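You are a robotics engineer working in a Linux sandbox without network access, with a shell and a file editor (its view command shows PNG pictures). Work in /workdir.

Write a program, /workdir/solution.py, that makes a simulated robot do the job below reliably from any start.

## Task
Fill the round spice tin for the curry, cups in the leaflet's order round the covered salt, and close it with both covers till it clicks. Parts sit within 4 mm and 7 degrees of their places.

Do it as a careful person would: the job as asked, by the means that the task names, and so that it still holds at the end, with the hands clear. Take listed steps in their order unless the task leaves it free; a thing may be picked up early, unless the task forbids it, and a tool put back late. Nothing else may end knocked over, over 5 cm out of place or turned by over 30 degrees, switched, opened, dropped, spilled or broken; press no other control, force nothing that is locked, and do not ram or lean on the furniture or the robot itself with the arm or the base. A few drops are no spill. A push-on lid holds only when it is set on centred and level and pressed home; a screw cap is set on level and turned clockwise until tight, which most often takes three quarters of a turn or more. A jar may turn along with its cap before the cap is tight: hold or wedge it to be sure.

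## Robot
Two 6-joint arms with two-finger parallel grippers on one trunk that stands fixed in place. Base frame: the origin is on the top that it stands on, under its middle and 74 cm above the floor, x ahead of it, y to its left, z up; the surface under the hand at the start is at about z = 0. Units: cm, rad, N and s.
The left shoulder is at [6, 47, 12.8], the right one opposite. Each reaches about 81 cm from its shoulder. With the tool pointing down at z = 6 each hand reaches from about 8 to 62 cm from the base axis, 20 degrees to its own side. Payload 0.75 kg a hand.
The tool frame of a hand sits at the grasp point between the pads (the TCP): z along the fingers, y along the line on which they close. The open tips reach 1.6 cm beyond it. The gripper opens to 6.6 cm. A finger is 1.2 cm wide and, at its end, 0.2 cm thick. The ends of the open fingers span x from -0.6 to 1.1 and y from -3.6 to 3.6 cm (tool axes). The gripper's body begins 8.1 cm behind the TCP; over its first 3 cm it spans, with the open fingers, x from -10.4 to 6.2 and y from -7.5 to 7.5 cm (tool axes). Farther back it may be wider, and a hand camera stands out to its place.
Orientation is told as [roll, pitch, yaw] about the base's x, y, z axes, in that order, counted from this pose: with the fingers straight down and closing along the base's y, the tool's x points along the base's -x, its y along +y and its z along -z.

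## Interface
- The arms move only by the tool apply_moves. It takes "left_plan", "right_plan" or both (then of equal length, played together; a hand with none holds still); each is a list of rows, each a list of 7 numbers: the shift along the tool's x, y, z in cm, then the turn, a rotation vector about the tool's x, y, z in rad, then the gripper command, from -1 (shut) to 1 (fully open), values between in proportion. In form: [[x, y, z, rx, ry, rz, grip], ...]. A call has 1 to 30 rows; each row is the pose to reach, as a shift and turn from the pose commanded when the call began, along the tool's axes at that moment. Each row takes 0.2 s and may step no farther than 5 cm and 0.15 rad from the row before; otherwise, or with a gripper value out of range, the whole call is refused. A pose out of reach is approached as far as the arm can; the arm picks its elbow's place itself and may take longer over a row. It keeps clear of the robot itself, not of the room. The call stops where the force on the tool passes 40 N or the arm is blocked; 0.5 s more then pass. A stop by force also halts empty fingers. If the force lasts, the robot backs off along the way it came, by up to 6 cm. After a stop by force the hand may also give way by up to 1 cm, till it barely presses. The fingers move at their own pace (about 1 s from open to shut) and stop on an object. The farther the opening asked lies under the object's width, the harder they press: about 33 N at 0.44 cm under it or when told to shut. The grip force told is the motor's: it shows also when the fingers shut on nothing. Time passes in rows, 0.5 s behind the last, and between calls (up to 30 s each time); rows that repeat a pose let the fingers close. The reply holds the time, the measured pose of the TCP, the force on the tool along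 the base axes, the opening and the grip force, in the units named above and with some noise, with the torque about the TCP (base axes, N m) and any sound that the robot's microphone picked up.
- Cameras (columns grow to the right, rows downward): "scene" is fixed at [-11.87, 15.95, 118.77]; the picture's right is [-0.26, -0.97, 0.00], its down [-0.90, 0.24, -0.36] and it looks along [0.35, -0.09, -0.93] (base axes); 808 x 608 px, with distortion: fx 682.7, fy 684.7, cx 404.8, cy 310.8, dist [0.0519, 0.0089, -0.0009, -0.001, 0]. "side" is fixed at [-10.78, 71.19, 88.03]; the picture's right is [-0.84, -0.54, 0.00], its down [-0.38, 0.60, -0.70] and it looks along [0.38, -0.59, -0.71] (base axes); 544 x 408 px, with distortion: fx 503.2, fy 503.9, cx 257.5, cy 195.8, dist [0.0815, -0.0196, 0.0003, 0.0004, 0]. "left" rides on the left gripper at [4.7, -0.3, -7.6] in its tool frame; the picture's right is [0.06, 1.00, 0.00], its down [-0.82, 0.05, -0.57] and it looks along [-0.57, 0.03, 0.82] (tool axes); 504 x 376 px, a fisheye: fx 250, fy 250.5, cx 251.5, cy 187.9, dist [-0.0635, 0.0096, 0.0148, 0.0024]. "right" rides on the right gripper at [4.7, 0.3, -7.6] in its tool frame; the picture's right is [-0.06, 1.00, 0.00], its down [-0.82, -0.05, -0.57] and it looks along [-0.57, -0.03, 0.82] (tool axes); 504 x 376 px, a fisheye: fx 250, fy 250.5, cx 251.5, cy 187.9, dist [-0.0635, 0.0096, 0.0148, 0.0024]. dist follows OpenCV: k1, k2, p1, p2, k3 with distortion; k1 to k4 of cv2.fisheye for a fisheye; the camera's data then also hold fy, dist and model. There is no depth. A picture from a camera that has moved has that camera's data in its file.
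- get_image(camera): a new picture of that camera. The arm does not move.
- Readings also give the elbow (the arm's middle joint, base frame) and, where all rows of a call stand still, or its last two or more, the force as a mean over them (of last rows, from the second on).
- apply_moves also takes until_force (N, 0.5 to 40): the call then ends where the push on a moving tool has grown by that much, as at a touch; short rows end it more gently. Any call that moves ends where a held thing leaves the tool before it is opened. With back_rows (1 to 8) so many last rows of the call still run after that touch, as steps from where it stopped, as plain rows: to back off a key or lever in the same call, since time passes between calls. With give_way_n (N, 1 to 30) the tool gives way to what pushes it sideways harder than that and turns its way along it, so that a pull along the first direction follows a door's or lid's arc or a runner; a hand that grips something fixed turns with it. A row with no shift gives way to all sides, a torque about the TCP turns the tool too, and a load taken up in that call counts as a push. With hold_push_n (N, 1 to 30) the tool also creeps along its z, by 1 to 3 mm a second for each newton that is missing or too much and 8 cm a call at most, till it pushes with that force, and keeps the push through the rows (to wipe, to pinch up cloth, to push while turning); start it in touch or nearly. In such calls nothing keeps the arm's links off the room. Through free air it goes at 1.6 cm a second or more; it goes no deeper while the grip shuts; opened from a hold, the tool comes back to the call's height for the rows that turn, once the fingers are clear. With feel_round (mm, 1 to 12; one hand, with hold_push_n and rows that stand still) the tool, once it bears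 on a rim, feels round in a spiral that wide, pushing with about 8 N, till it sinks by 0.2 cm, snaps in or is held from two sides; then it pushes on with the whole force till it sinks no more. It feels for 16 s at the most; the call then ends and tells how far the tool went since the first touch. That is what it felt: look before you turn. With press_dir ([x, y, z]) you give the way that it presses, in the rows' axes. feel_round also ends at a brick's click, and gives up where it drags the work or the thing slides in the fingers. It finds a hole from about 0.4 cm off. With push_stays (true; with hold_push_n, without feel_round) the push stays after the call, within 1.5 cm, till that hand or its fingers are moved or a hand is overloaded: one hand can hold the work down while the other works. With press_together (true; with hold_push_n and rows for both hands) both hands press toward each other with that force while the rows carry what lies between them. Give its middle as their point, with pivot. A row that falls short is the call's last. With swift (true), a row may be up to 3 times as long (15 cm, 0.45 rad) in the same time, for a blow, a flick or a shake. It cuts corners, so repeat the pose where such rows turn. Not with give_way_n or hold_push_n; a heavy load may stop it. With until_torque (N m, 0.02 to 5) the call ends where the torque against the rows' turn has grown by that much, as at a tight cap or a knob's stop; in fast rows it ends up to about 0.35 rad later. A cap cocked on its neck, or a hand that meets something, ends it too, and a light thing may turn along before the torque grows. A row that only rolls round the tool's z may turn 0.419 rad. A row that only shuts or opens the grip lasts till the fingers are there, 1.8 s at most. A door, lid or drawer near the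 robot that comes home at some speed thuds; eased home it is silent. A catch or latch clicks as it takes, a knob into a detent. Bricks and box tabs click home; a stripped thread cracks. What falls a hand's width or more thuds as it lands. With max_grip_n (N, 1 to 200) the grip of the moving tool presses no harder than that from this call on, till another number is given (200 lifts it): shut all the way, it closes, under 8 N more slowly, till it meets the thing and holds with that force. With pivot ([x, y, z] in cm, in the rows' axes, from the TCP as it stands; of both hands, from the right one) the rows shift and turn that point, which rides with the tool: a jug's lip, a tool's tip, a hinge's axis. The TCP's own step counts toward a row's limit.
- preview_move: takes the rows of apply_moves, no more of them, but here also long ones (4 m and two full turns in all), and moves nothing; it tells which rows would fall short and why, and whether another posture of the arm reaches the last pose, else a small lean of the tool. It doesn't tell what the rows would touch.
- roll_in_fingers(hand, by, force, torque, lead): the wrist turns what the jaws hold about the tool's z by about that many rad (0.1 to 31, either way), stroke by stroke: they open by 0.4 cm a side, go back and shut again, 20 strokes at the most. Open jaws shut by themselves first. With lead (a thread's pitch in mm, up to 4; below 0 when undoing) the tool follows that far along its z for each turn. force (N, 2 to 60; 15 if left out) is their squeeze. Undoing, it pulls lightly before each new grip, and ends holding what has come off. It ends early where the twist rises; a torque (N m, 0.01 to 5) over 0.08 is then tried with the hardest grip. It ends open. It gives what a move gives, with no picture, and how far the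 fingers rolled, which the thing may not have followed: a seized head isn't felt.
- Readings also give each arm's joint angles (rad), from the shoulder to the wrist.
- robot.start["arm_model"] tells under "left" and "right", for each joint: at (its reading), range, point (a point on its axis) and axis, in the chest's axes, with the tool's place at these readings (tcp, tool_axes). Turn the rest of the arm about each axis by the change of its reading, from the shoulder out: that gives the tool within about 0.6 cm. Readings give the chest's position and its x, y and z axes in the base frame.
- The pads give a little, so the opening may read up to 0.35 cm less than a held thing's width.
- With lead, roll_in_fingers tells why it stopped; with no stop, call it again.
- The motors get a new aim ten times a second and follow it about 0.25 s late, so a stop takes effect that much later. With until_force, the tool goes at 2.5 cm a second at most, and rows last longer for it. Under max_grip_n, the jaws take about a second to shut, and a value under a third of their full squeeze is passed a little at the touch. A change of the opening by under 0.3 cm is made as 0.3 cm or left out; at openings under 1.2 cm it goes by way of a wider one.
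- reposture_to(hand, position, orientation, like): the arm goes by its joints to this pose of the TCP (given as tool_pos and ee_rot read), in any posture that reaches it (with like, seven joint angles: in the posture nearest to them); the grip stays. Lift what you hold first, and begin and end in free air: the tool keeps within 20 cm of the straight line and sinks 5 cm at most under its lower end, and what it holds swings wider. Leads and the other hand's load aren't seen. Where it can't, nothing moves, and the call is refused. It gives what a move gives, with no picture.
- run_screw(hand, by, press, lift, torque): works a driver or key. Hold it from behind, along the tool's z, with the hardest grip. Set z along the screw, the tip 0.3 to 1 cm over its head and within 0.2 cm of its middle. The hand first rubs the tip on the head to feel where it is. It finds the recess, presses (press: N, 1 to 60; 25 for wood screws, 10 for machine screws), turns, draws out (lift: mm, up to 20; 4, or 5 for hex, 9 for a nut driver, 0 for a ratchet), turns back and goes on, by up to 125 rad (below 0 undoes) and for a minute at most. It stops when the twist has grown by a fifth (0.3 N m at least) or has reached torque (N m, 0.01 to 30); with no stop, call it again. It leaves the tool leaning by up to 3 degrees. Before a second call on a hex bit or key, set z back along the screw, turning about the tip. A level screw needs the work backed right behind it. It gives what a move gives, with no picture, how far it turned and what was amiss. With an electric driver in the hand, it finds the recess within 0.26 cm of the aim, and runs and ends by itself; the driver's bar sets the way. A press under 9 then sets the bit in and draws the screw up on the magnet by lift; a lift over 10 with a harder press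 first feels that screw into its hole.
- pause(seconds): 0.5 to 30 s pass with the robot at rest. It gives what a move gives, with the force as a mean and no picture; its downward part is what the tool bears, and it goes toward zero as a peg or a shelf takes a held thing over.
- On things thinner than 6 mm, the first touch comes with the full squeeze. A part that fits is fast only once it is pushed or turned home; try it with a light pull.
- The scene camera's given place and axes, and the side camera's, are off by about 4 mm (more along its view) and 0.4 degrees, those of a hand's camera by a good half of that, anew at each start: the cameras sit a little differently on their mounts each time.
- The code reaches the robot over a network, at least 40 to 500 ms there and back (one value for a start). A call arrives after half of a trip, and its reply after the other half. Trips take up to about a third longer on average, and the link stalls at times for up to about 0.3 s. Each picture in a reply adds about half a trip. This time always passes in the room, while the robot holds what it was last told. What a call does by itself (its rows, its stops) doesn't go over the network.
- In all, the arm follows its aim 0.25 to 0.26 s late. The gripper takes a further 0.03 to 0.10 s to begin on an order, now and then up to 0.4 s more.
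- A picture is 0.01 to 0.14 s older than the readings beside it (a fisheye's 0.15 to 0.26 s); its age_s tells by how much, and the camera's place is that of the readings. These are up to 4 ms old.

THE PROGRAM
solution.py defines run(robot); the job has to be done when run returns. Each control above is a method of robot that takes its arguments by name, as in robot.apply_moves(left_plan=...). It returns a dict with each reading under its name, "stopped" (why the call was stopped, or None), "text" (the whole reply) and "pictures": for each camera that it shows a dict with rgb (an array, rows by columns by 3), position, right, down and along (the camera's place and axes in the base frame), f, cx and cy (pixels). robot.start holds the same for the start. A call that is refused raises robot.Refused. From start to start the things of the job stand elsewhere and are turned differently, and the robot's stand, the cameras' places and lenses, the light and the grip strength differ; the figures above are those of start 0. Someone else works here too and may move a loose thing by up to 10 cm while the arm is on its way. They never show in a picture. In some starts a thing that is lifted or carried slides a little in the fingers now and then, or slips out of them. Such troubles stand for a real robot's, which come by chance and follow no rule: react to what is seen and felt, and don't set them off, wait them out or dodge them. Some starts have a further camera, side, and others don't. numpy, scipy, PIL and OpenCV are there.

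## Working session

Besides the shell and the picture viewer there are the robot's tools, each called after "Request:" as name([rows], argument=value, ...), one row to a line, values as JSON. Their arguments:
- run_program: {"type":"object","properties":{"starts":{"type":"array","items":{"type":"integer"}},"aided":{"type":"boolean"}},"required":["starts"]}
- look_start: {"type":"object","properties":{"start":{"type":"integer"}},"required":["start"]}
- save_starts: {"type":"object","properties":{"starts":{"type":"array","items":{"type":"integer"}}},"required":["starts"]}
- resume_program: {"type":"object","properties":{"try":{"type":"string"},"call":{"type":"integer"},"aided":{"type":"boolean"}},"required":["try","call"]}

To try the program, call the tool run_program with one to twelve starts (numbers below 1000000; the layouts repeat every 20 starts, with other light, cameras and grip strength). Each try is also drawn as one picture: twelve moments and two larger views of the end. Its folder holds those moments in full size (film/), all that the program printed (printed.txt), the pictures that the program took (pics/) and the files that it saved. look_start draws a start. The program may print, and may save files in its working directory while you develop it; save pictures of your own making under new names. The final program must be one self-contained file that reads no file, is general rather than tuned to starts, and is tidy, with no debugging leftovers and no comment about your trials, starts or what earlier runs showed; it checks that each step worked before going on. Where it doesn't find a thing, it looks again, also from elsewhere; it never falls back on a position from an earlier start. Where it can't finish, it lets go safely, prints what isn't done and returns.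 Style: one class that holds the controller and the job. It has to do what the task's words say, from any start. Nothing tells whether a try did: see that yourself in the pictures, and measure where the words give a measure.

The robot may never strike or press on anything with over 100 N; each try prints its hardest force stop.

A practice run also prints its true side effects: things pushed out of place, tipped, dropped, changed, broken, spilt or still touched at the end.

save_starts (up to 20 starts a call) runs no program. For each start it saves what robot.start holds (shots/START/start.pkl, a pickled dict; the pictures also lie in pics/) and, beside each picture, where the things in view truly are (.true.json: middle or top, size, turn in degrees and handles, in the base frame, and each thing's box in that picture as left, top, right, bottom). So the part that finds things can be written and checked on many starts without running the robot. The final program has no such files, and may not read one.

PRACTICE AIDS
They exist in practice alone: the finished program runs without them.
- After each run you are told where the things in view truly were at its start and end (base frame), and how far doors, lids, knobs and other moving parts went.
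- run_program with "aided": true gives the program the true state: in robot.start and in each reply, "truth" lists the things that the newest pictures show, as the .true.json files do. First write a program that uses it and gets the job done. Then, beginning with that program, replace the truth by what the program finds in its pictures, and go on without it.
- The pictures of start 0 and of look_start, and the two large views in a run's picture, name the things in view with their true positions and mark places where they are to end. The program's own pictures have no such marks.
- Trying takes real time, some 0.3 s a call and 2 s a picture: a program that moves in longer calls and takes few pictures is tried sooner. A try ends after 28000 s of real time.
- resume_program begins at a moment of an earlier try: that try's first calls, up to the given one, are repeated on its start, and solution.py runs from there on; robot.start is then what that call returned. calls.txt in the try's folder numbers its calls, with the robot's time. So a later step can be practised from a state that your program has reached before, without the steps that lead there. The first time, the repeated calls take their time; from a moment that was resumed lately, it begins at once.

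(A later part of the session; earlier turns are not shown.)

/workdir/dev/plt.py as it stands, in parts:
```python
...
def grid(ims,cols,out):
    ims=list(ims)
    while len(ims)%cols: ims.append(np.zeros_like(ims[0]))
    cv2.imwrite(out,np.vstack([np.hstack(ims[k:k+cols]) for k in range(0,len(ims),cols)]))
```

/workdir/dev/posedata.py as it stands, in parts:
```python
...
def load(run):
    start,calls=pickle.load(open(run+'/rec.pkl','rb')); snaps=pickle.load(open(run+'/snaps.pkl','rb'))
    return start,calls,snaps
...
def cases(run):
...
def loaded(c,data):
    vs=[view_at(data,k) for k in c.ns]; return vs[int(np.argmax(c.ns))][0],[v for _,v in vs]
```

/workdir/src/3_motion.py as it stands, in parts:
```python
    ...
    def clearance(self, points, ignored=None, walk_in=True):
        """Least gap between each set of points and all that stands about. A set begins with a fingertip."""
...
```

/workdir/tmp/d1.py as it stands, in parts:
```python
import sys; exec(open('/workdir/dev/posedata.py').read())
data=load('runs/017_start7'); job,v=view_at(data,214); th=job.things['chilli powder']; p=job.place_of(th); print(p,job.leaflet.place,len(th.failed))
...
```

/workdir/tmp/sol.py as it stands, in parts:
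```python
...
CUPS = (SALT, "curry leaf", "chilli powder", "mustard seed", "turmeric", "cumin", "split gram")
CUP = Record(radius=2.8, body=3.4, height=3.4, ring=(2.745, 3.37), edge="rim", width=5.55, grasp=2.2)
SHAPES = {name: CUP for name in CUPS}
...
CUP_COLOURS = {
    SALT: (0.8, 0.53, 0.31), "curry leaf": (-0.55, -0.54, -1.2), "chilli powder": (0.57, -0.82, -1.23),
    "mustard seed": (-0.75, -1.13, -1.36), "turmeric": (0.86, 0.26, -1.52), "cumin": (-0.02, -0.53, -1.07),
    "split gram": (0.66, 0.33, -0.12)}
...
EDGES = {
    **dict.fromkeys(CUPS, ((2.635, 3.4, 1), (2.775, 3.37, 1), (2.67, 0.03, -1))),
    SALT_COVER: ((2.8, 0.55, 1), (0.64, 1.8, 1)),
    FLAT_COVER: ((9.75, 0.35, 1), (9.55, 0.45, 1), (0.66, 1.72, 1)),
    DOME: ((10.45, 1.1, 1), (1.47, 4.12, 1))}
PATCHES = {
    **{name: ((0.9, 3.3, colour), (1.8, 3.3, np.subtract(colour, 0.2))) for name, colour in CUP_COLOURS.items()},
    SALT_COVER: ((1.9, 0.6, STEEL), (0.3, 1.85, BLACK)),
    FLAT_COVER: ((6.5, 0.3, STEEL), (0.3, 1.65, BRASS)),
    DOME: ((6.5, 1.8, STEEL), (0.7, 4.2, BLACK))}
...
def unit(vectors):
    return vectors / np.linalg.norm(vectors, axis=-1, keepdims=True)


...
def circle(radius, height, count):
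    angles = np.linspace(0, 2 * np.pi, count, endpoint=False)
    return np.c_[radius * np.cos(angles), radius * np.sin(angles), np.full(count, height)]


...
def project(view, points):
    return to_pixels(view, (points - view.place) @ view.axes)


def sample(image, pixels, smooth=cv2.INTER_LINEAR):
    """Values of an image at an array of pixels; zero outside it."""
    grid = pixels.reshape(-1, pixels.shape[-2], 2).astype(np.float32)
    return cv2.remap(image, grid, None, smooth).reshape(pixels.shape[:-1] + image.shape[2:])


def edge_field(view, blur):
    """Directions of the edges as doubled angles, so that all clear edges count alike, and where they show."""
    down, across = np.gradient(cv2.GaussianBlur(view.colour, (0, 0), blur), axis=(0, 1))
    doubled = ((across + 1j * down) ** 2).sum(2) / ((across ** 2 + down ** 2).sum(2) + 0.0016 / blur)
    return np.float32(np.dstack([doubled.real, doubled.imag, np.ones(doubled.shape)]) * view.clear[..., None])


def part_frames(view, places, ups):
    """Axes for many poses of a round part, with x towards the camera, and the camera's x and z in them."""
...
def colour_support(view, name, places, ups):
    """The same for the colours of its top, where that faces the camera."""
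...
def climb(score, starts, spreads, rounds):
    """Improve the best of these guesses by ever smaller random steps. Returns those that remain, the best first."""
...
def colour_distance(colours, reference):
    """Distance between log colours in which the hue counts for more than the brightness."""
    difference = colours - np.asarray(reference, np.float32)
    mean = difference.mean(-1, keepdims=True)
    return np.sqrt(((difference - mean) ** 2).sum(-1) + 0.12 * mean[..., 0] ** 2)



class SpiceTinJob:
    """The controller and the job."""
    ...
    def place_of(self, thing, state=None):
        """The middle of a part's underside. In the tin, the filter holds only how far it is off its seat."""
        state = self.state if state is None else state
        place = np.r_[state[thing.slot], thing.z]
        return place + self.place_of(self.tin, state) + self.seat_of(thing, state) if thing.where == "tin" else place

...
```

```bash
cd /workdir; cat > dev/t_pose.py <<'EOF'
"""t_pose.py half [variant file]: run find_pose on the recorded cases"""
import sys,glob,time
exec(open('/workdir/dev/posedata.py').read())
np.set_printoptions(precision=2,suppress=True,linewidth=200)
for f in sys.argv[2:]: exec(open(f).read())
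runs=[r for i,r in enumerate(sorted(glob.glob('/workdir/runs/017_*')+glob.glob('/workdir/runs/016_*'))) if i%2==int(sys.argv[1])]
for run in runs:
    data=load(run); k=0
    for c in cases(run):
        if not c.near:
            k+=1
            if k%3: continue
        job,views=loaded(c,data); th=job.things[c.name]; th.where=None; t0=time.time()
        sc,pl,up=job.find_pose(th,c.spot,views); mid=pl+up*th.shape.body/2
        err=np.linalg.norm((mid-c.true)*[1,1,th.shape is CUP]); tilt=np.degrees(np.arccos(up[2]))
        ok='OK ' if err<1 and abs(tilt-c.tilt)<20 and (up@c.up>.8 or '016' in run) else 'far' if not c.near else 'BAD'
        print(ok,run[-10:].replace('start',''),c.n,c.name[:5],len(views),'v tilt %d'%c.tilt,'seeded %.2f'%c.old,'got %.2f'%sc,'err %.1f'%err,'tilt %d'%tilt,'%.0fs'%(time.time()-t0),flush=True)
EOF
cat > tmp/v1.py <<'EOF'
def edge_support(view, field, name, places, ups, count):
    frames, away, above = part_frames(view, places, ups)
    lines = []
    for radius, height, face in EDGES[name]:
        ring = circle(radius, height, count)
        lines.append((ring, ((face * (above - height) > 0) | (ring[:, 0] * away > radius ** 2)) * min(1, radius / 2)))
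    if name in CUPS:
        rays = circle(1, 0, count)
        front = np.minimum(2.78 / away, 1)
        sides = np.stack(np.broadcast_arrays(2.78 * front, 2.78 * np.sqrt(1 - front ** 2) * np.sign(rays[:, 0]), 1.7 + 1.6 * rays[:, 1]), -1)
        lines.append((sides, (np.abs(rays[:, 0]) > 0.45) * WALL * away / np.hypot(away, above)))
    total = 0
    for line, shown in lines:
        pixels = project(view, places[:, None] + line @ frames)
        along = (np.roll(pixels, 1, 1) - np.roll(pixels, -1, 1)) @ [1, 1j]
        along = along ** 2 / (np.abs(along) ** 2 + 1e-9)
        edges = sample(field, pixels) * shown[..., None] / count
        total += np.array([-(edges[..., 0] * along.real + edges[..., 1] * along.imag).sum(1), edges[..., 2].sum(1)])
    return total
WALL=0.8
def find_pose(self, thing, spot, views):
    shape, random, count = thing.shape, np.random.default_rng(0), 30000

    def poses(guesses):
        ups = unit(guesses[:, 3:])
        return guesses[:, :3] - ups * shape.body / 2, ups

    def sag(ups):
        return shape.radius * np.hypot(ups[:, 0], ups[:, 1]) + shape.body / 2 * np.abs(ups[:, 2])

    def scorer(blur, points):
        fields = [edge_field(view, max(0.6, blur * view.focal[0] / np.linalg.norm(view.place - spot))) for view in views]

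        def score(guesses):
            places, ups = poses(guesses)
            agreed, shown = sum(edge_support(view, field, thing.name, places, ups, points)
                                for view, field in zip(views, fields))
            alike, faced = sum(colour_support(view, thing.name, places, ups) for view in views)
            sunk = np.maximum(sag(ups) - guesses[:, 2], shape.body / 2 - self.clearance(guesses[:, None, :3], thing))
            return agreed / (shown + 0.4*len(views)) + 0.5 * alike / (faced + 1) - np.maximum(sunk - 0.4, 0) - np.maximum(-0.4-ups[:,2],0)
        return score

    tilts = random.choice([0, np.pi / 2, np.pi / 2], count) if shape.radius < 5 else np.zeros(count)
    tilts += random.normal(size=count) * random.choice([0.03, 0.3], count)
    azimuths = random.uniform(0, 2 * np.pi, count)
    ups = np.c_[np.sin(tilts) * np.cos(azimuths), np.sin(tilts) * np.sin(azimuths), np.cos(tilts)]
    heights = sag(ups) + np.where(random.random(count) < 0.6, 0.2, random.uniform(0, 7, count))
    guesses = np.c_[spot[:2] + random.normal(size=(count, 2)) * random.choice([1.5, 5,5], (count, 1)), heights, ups]
    spreads = np.r_[[0.7] * 3, [0.7 / shape.radius] * 3]
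    guesses = climb(scorer(0.25, 16), guesses, spreads, 5)
    score = scorer(0.07, 32)
    best = climb(score, guesses, spreads / 3, 6)[:1]
    (place,), (up,) = poses(best)
    return score(best)[0], place, up
SpiceTinJob.find_pose=find_pose
EOF
cat > dev/tp.sh <<'EOF'
cd /workdir; export OMP_NUM_THREADS=1; (timeout 575 python dev/t_pose.py 0 "$@" > tmp/p1.txt 2>&1 & timeout 575 python dev/t_pose.py 1 "$@" > tmp/p2.txt 2>&1; wait); cat tmp/p1.txt tmp/p2.txt > tmp/p.txt
grep -E "Error|BAD" tmp/p.txt; for k in OK far; do echo $k $(grep "^$k" tmp/p.txt | awk '{print $12"/"$5}' | sort -n); done; tail -1 tmp/p.txt
EOF
sed -i "s/c.name\[:5\]/c.name[:4]/" dev/t_pose.py; bash dev/tp.sh tmp/v1.py
```

```text
BAD 016_5 213 turm 3 v tilt 90 seeded 0.50 got 0.39 err 17.8 tilt 102 1s
BAD 016_5 219 turm 3 v tilt 90 seeded 0.48 got 0.58 err 19.6 tilt 110 1s
BAD 016_5 284 turm 3 v tilt 63 seeded 0.52 got 0.33 err 8.5 tilt 113 2s
BAD 17_10 269 must 5 v tilt 90 seeded 0.53 got 0.53 err 1.2 tilt 107 2s
BAD 17_10 297 must 5 v tilt 90 seeded 0.54 got 0.55 err 1.3 tilt 107 3s
BAD 17_10 303 must 8 v tilt 90 seeded 0.56 got 0.51 err 1.2 tilt 107 4s
BAD 017_7 54 salt 5 v tilt 90 seeded 0.58 got 0.65 err 0.4 tilt 23 3s
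BAD 017_7 60 salt 8 v tilt 90 seeded 0.54 got 0.60 err 0.3 tilt 23 4s
BAD 017_7 138 curr 5 v tilt 90 seeded 0.44 got 0.36 err 21.9 tilt 113 3s
OK 0.30/5 0.30/5 0.30/8 0.31/8 0.38/8 0.41/5 0.43/8 0.43/8 0.44/5 0.45/8 0.46/5 0.51/3 0.52/8 0.78/5 0.79/8 0.80/3 0.80/8 0.84/3 0.85/5 0.88/3 0.88/3 0.88/5 0.90/5 0.90/8 0.92/8 0.94/8 0.96/3 0.96/5 0.96/5 0.97/3 0.97/5 0.98/3 0.98/3 0.98/5 0.98/8 0.98/8 1.00/8 1.02/5 1.05/5 1.05/5 1.05/8 1.05/8 1.08/8
far 0.20/5 0.22/5 0.23/5 0.25/5 0.29/5 0.34/5 0.47/5 0.49/3
OK  017_7 144 curr 8 v tilt 90 seeded 0.44 got 0.38 err 0.4 tilt 95 4s
```

```bash
cd /workdir; cat > dev/posezoom.py <<'EOF'
import sys
exec(open('/workdir/dev/posedata.py').read())
sys.path.insert(0,'/workdir/dev'); import plt
def zoom(c,views,mid,up,Z=260):
    ims=[]; shape=SHAPES[c.name]
    for v in views:
        S=Z/(3.4*shape.radius*v.focal[0]/np.linalg.norm(v.place-mid)); p=project(v,mid[None])[0]
        M=np.float32([[S,0,Z/2-p[0]*S],[0,S,Z/2-p[1]*S]])
        im=cv2.warpAffine((255*(v.rgb[...,::-1]/255)**.75).astype(np.uint8),M,(Z,Z),flags=cv2.INTER_CUBIC)
        pl=mid-up*shape.body/2; fr=part_frames(v,pl[None],up[None])[0][0]
        for r,h,f in EDGES[c.name][1:]:
            for q in project(v,pl+circle(r,h,24)@fr): cv2.circle(im,tuple(int(x) for x in M@np.r_[q,1]),1,(255,0,255) if f>0 else (0,255,0),-1)
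        ims.append(im)
    return ims
if __name__=='__main__':
    ims=[]
    for a in sys.argv[1:]:
        r,n=a.split(':'); r='/workdir/runs/'+r; c=[c for c in cases(r) if c.n==int(n)][0]; job,views=loaded(c,load(r))
        views=[v for v in views if v.camera!='side'][:7]; ims+=zoom(c,views,c.mid,unit(c.up),220)+[np.zeros((220,220,3),np.uint8)]*(7-len(views))
    plt.grid(ims,7,'/workdir/tmp/a.png')
EOF
python dev/posezoom.py 017_start7:60 017_start10:303 017_start6:306 017_start7:144 017_start4:195
```

```text
(no output)
```

View /workdir/tmp/a.png

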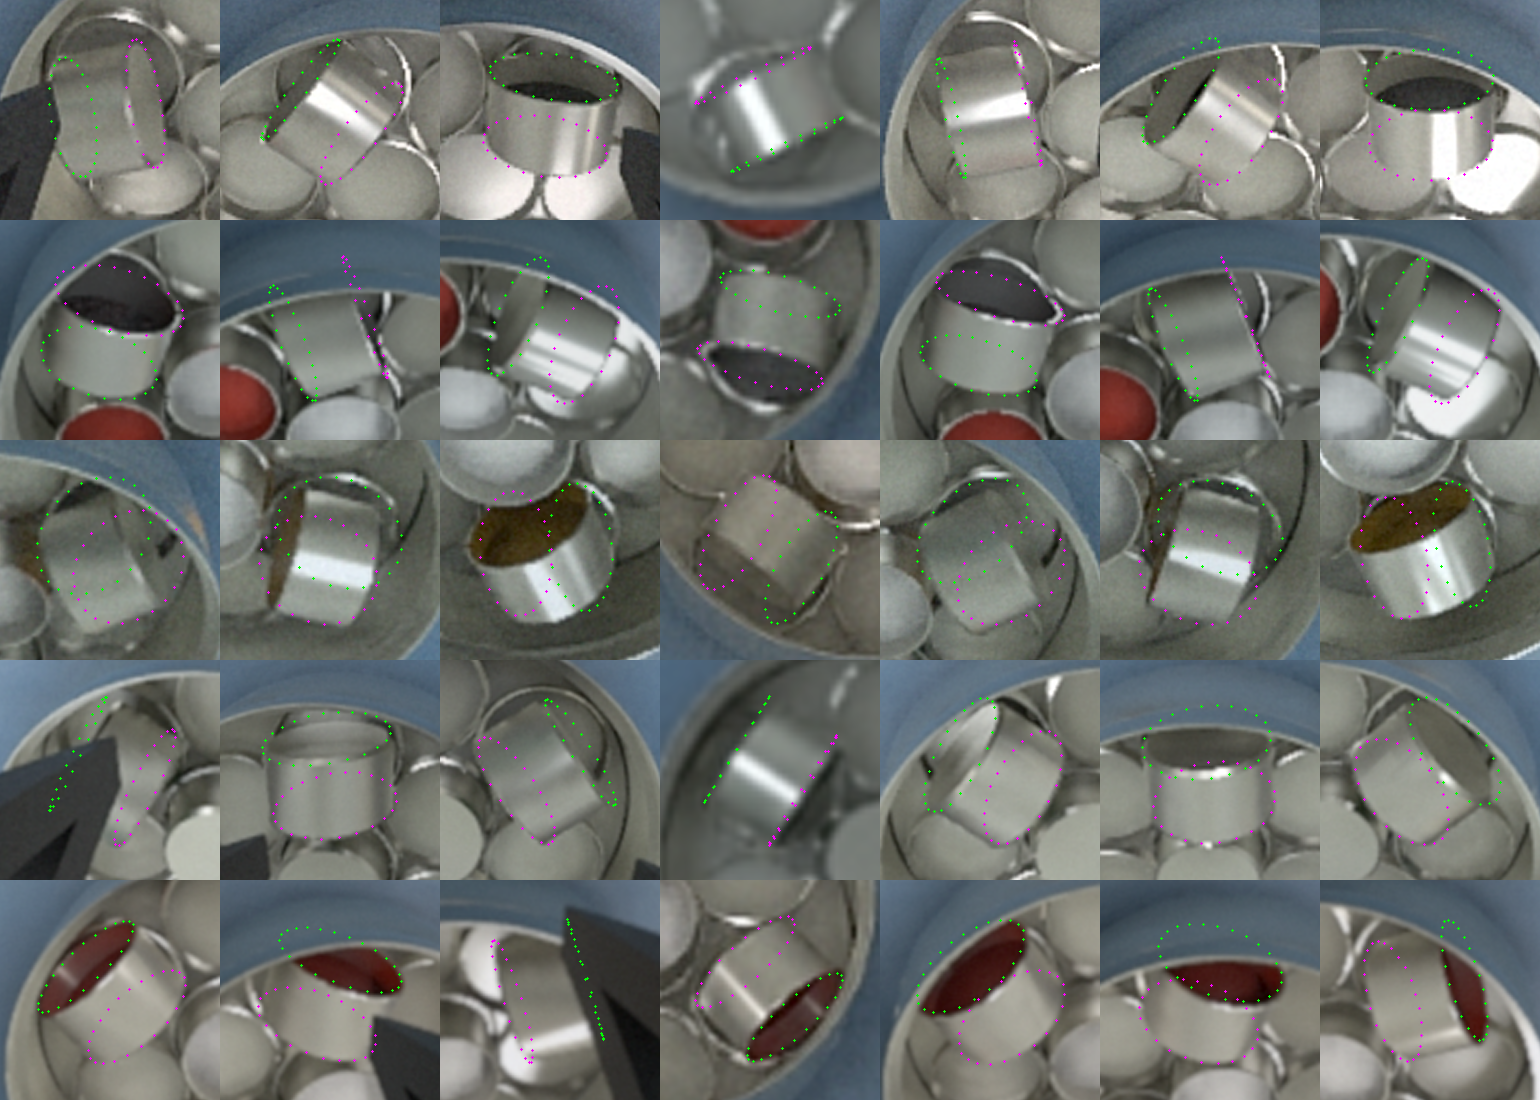

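```bash
cd /workdir; cat > tmp/v2.py <<'EOF'
import os
E=lambda k,d:float(os.environ.get(k,d))
WALL,OCC,CB,N0=E('WALL',1),E('OCC',1),E('CB',.5),E('N0',.4)
def hidden(job,view,points):
    tin=job.place_of(job.tin); h=points[...,2:]
    start=(points-tin)[...,:2]; end=start+(view.place-points)[...,:2]*np.maximum(6.6-h,0)/(view.place[2]-h)
    a,b=(start**2).sum(-1),(end**2).sum(-1)
    return (np.minimum(a,b)<10.2**2)&(np.maximum(a,b)>10**2)&(h[...,0]<6.6)
def edge_support2(job,view, field, name, places, ups, count):
    frames, away, above = part_frames(view, places, ups)
    lines = []
    for radius, height, face in EDGES[name]:
        ring = circle(radius, height, count)
        lines.append((ring, ((face * (above - height) > 0) | (ring[:, 0] * away > radius ** 2)) * min(1, radius / 2)))
    if name in CUPS:
        k=np.arange(count); ang=np.arccos(np.minimum(2.78 / away, 1))*np.array([-1,-.55,-.3,-.1,.1,.3,.55,1] if count>16 else [-1,-.25,.25,1])[k//4]
        sides = np.stack(np.broadcast_arrays(2.78*np.cos(ang), 2.78*np.sin(ang), np.array([0,.9,2.5,3.4])[k%4]), -1)
        lines.append((sides, np.array([0,2,2,0])[k%4] * WALL * away**2 / (away**2+(above-1.7)**2)))
    total = 0
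    for line, shown in lines:
        P=places[:, None] + line @ frames
        pixels = project(view, P)
        if OCC: shown=shown*~hidden(job,view,P)
        along = (np.roll(pixels, 1, 1) - np.roll(pixels, -1, 1)) @ [1, 1j]
        along = along ** 2 / (np.abs(along) ** 2 + 1e-9)
        edges = sample(field, pixels) * shown[..., None] / count
        total += np.array([-(edges[..., 0] * along.real + edges[..., 1] * along.imag).sum(1), edges[..., 2].sum(1)])
    return total
def colour_support2(job,view, name, places, ups):
    frames, away, above = part_frames(view, places, ups)
    total = 0
    for radius, height, colour in PATCHES[name]:
        facing = np.clip(2.5 * (above - height) / np.hypot(away, above - height), 0, 1)[:, 0]
        P=places[:, None] + circle(radius, height, 6) @ frames
        pixels = project(view, P)
        shown = sample(view.clear, pixels, cv2.INTER_NEAREST)
        if OCC: shown=shown*~hidden(job,view,P)
        c=sample(view.colour, pixels); shade=np.clip((c-colour).mean(-1),-1.3*(1-ups[:,2:]),0)
        alike = np.exp(-(colour_distance(c-shade[...,None], colour) / (0.28-.1*shade)) ** 2)
        total += np.array([((2 * alike - 1) * shown).mean(1), shown.mean(1)]) * facing
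    return total
def find_pose(self, thing, spot, views):
    shape, random, count = thing.shape, np.random.default_rng(0), 30000

    def poses(guesses):
        ups = unit(guesses[:, 3:])
        return guesses[:, :3] - ups * shape.body / 2, ups

    def sag(ups):
        return shape.radius * np.hypot(ups[:, 0], ups[:, 1]) + shape.body / 2 * np.abs(ups[:, 2])

    def scorer(blur, points):
        fields = [edge_field(view, max(0.6, blur * view.focal[0] / np.linalg.norm(view.place - spot))) for view in views]

        def score(guesses):
            places, ups = poses(guesses)
            agreed, shown = sum(edge_support2(self,view, field, thing.name, places, ups, points)
                                for view, field in zip(views, fields))
            alike, faced = sum(colour_support2(self,view, thing.name, places, ups) for view in views)
            sunk = np.maximum(sag(ups) - guesses[:, 2], shape.body / 2 - self.clearance(guesses[:, None, :3], thing))
            self.parts=(agreed / (shown + N0*len(views)),0.4*(alike-CB*faced) / (faced + 1))
            return sum(self.parts) - np.maximum(sunk - 0.4, 0) - np.maximum(-0.4-ups[:,2],0)
        return score

    tilts = random.choice([0, np.pi / 2, np.pi / 2], count) if shape.radius < 5 else np.zeros(count)
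    tilts += random.normal(size=count) * random.choice([0.03, 0.3], count)
    azimuths = random.uniform(0, 2 * np.pi, count)
    ups = np.c_[np.sin(tilts) * np.cos(azimuths), np.sin(tilts) * np.sin(azimuths), np.cos(tilts)]
    heights = sag(ups) + np.where(random.random(count) < 0.6, 0.2, random.uniform(0, 7, count))
    guesses = np.c_[spot[:2] + random.normal(size=(count, 2)) * random.choice([1.5, 5,5], (count, 1)), heights, ups]
    spreads = np.r_[[0.7] * 3, [0.7 / shape.radius] * 3]
    guesses = climb(scorer(0.2, 16), guesses, spreads, 5)
    score = scorer(0.07, 32)
    best = climb(score, guesses, spreads / 3, 6)[:1]
    (place,), (up,) = poses(best)
    return score(best)[0], place, up
SpiceTinJob.find_pose=find_pose
EOF
python - <<'EOF'
s=open('dev/t_pose.py').read()
s=s.replace(" and (up@c.up>.8 or '016' in run)","").replace("'%.0fs'%(time.time()-t0),","up,np.ravel(getattr(job,'parts',0)),'%.0fs'%(time.time()-t0),")
open('dev/t_pose.py','w').write(s)
EOF
bash dev/tp.sh tmp/v2.py; grep -E "^OK.*v tilt (9|8|7)" tmp/p.txt
```

```text
BAD 017_3 414 cumi 5 v tilt 35 seeded 0.87 got 0.37 err 1.4 tilt 53 [ 0.38 -0.71  0.59] [0.28 0.09] 4s
BAD 17_10 275 must 8 v tilt 90 seeded 0.55 got 0.40 err 1.3 tilt 110 [-0.9   0.27 -0.35] [0.32 0.08] 7s
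OK 0.28/8 0.29/8 0.30/5 0.31/5 0.39/3 0.39/5 0.39/8 0.39/8 0.42/5 0.43/5 0.44/3 0.46/3 0.47/3 0.47/8 0.48/5 0.48/8 0.49/5 0.51/3 0.54/8 0.55/8 0.56/5 0.56/8 0.60/3 0.61/3 0.61/5 0.61/5 0.61/8 0.62/8 0.63/5 0.64/5 0.64/8 0.67/3 0.67/8 0.68/5 0.68/8 0.69/5 0.70/5 0.71/8 0.72/3 0.72/5 0.73/3 0.73/3 0.74/3 0.74/5 0.74/8 0.75/5 0.76/3 0.76/8 0.77/8 0.78/8 0.79/5
far 0.13/5 0.14/5 0.15/5 0.16/5 0.21/5 0.21/5 0.28/5
OK  017_7 144 curr 8 v tilt 90 seeded 0.44 got 0.39 err 0.4 tilt 96 [ 0.67 -0.73 -0.12] [0.39 0.  ] 7s
OK  016_0 160 chil 3 v tilt 90 seeded 0.35 got 0.51 err 0.5 tilt 90 [-0.49 -0.87 -0.02] [0.51 0.  ] 3s
OK  016_5 213 turm 3 v tilt 90 seeded 0.50 got 0.44 err 0.9 tilt 81 [ 0.09 -0.99  0.15] [0.44 0.  ] 3s
OK  016_5 219 turm 3 v tilt 90 seeded 0.48 got 0.46 err 0.8 tilt 86 [ 0.17 -0.98  0.06] [0.46 0.  ] 3s
OK  016_5 245 turm 3 v tilt 90 seeded 0.50 got 0.47 err 0.6 tilt 86 [ 0.19 -0.98  0.05] [ 0.49 -0.02] 3s
OK  017_1 91 curr 5 v tilt 77 seeded 0.55 got 0.61 err 0.3 tilt 81 [0.98 0.16 0.15] [0.51 0.1 ] 4s
OK  017_1 97 curr 8 v tilt 77 seeded 0.56 got 0.55 err 0.4 tilt 81 [0.98 0.16 0.15] [0.48 0.07] 7s
OK  017_6 213 must 5 v tilt 90 seeded 0.91 got 0.63 err 0.1 tilt 91 [-0.83 -0.56 -0.03] [0.6  0.03] 4s
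OK  017_6 219 must 8 v tilt 90 seeded 0.88 got 0.61 err 0.2 tilt 90 [ 0.84  0.54 -0.01] [0.61 0.  ] 6s
OK  017_6 300 turm 5 v tilt 90 seeded 0.29 got 0.30 err 0.6 tilt 105 [ 0.75  0.6  -0.27] [0.3 0. ] 4s
OK  017_6 306 turm 8 v tilt 90 seeded 0.32 got 0.28 err 0.6 tilt 106 [ 0.74  0.61 -0.29] [0.28 0.  ] 6s
OK  017_6 329 turm 5 v tilt 90 seeded 0.32 got 0.31 err 0.6 tilt 104 [ 0.71  0.66 -0.25] [0.31 0.  ] 4s
OK  017_6 335 turm 8 v tilt 90 seeded 0.32 got 0.29 err 0.6 tilt 108 [ 0.74  0.59 -0.32] [0.29 0.  ] 7s
OK  016_8 69 curr 3 v tilt 90 seeded 0.83 got 0.61 err 0.1 tilt 90 [ 0.67 -0.74 -0.01] [0.61 0.  ] 3s
OK  016_8 216 must 3 v tilt 90 seeded 0.91 got 0.76 err 0.3 tilt 90 [ 0.32 -0.95 -0.01] [0.66 0.1 ] 3s
OK  17_10 269 must 5 v tilt 90 seeded 0.53 got 0.42 err 0.9 tilt 107 [-0.92  0.27 -0.3 ] [0.33 0.1 ] 4s
OK  17_10 297 must 5 v tilt 90 seeded 0.54 got 0.43 err 0.9 tilt 107 [-0.92  0.25 -0.3 ] [0.33 0.1 ] 5s
OK  17_10 303 must 8 v tilt 90 seeded 0.56 got 0.39 err 0.2 tilt 91 [-0.95  0.31 -0.03] [ 0.45 -0.05] 7s
OK  017_4 189 chil 5 v tilt 82 seeded 0.54 got 0.48 err 0.4 tilt 98 [ 0.81  0.57 -0.14] [0.48 0.  ] 4s
OK  017_4 195 chil 8 v tilt 82 seeded 0.53 got 0.48 err 0.3 tilt 97 [ 0.81  0.56 -0.14] [0.48 0.  ] 6s
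OK  017_4 212 chil 5 v tilt 82 seeded 0.57 got 0.49 err 0.2 tilt 97 [ 0.82  0.55 -0.14] [0.49 0.  ] 4s
OK  017_4 218 chil 8 v tilt 82 seeded 0.55 got 0.47 err 0.2 tilt 97 [ 0.82  0.55 -0.13] [0.47 0.  ] 6s
OK  017_7 54 salt 5 v tilt 90 seeded 0.58 got 0.56 err 0.2 tilt 89 [ 0.18 -0.98  0.02] [0.43 0.13] 4s
OK  017_7 60 salt 8 v tilt 90 seeded 0.54 got 0.56 err 0.3 tilt 89 [ 0.17 -0.99  0.01] [0.43 0.14] 6s
OK  017_7 138 curr 5 v tilt 90 seeded 0.44 got 0.39 err 0.2 tilt 98 [ 0.61 -0.78 -0.14] [0.39 0.  ] 4s
OK  017_7 144 curr 8 v tilt 90 seeded 0.44 got 0.39 err 0.4 tilt 96 [ 0.67 -0.73 -0.12] [0.39 0.  ] 7s
```

```bash
cd /workdir; cat > tmp/d3.py <<'EOF'
import sys
exec(open('/workdir/dev/posezoom.py').read().split("if __name__")[0])
np.set_printoptions(precision=2,suppress=True,linewidth=200)
ims=[]
for r,n,up in (('017_start6',219,[-.83,-.55,0]),('016_start8',69,[-.67,.74,0]),('017_start4',195,[-.82,-.56,.14]),('017_start6',306,[-.45,.89,0]),('017_start1',97,[.98,.16,.15])):
    r='/workdir/runs/'+r; c=[c for c in cases(r) if c.n==n][0]; job,views=loaded(c,load(r)); up=unit(np.array(up)); mid=c.mid if 'rt6' not in r or n!=306 else c.true; pl=mid-1.7*up
    print(c.name,CUP_COLOURS[c.name])
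    views=[v for v in views if v.camera!='side'][:7]
    for v in views:
        fr,away,above=part_frames(v,pl[None],up[None]); f=((above-3.3)/np.hypot(away,above-3.3)).item(); b=(-above/np.hypot(away,above)).item()
        if f>.2 or b>.2:
            col=sample(v.colour,project(v,(pl+circle(1.3,3.3 if f>0 else 0,12)@fr[0])[None]))[0]; m=np.median(col,0)
            print('  ',v.camera,'top %.2f'%f if f>0 else 'base %.2f'%b,m,'shade %.2f'%(m-CUP_COLOURS[c.name]).mean(),'chroma',m-m.mean()-CUP_COLOURS[c.name]+np.mean(CUP_COLOURS[c.name]))
    ims+=zoom(c,views,mid,up,220)+[np.zeros((220,220,3),np.uint8)]*(7-len(views))
plt.grid(ims,7,'/workdir/tmp/a.png')
EOF
python tmp/d3.py
```

```text
mustard seed (-0.75, -1.13, -1.36)
   right top 0.45 [-0.63 -0.94 -1.19] shade 0.16 chroma [-0.04  0.03  0.01]
   right top 0.47 [-0.83 -1.14 -1.4 ] shade -0.04 chroma [-0.04  0.03  0.01]
   right top 0.26 [-0.21 -0.48 -0.72] shade 0.61 chroma [-0.07  0.04  0.03]
   right top 0.29 [-0.36 -0.63 -0.84] shade 0.47 chroma [-0.08  0.03  0.05]
curry leaf (-0.55, -0.54, -1.2)
   left top 0.48 [-0.49 -0.58 -1.09] shade 0.05 chroma [ 0.02 -0.09  0.07]
   left top 0.42 [-0.46 -0.6  -1.06] shade 0.05 chroma [ 0.04 -0.12  0.08]
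chilli powder (0.57, -0.82, -1.23)
   right top 0.32 [-0.1  -0.95 -1.21] shade -0.26 chroma [-0.41  0.13  0.27]
   right top 0.43 [-0.29 -1.22 -1.52] shade -0.52 chroma [-0.34  0.12  0.23]
   scene top 0.31 [-0.22 -1.   -1.27] shade -0.34 chroma [-0.45  0.15  0.3 ]
   right top 0.51 [-0.53 -1.7  -1.98] shade -0.91 chroma [-0.19  0.03  0.16]
   right top 0.58 [-0.32 -0.5  -0.68] shade -0.00 chroma [-0.88  0.32  0.56]
   right top 0.30 [-0.28 -1.24 -1.5 ] shade -0.51 chroma [-0.34  0.09  0.24]
turmeric (0.86, 0.26, -1.52)
   right base 0.26 [-0.15 -0.59 -1.11] shade -0.48 chroma [-0.53 -0.36  0.89]
   right base 0.57 [-0.76 -1.26 -2.18] shade -1.27 chroma [-0.35 -0.26  0.61]
   right base 0.40 [-0.62 -1.13 -2.13] shade -1.16 chroma [-0.32 -0.23  0.55]
curry leaf (-0.55, -0.54, -1.2)
   left top 0.49 [-1.24 -1.25 -1.88] shade -0.70 chroma [ 0.   -0.02  0.01]
   left base 0.34 [ 0.04 -0.1  -0.22] shade 0.67 chroma [-0.08 -0.23  0.31]
```

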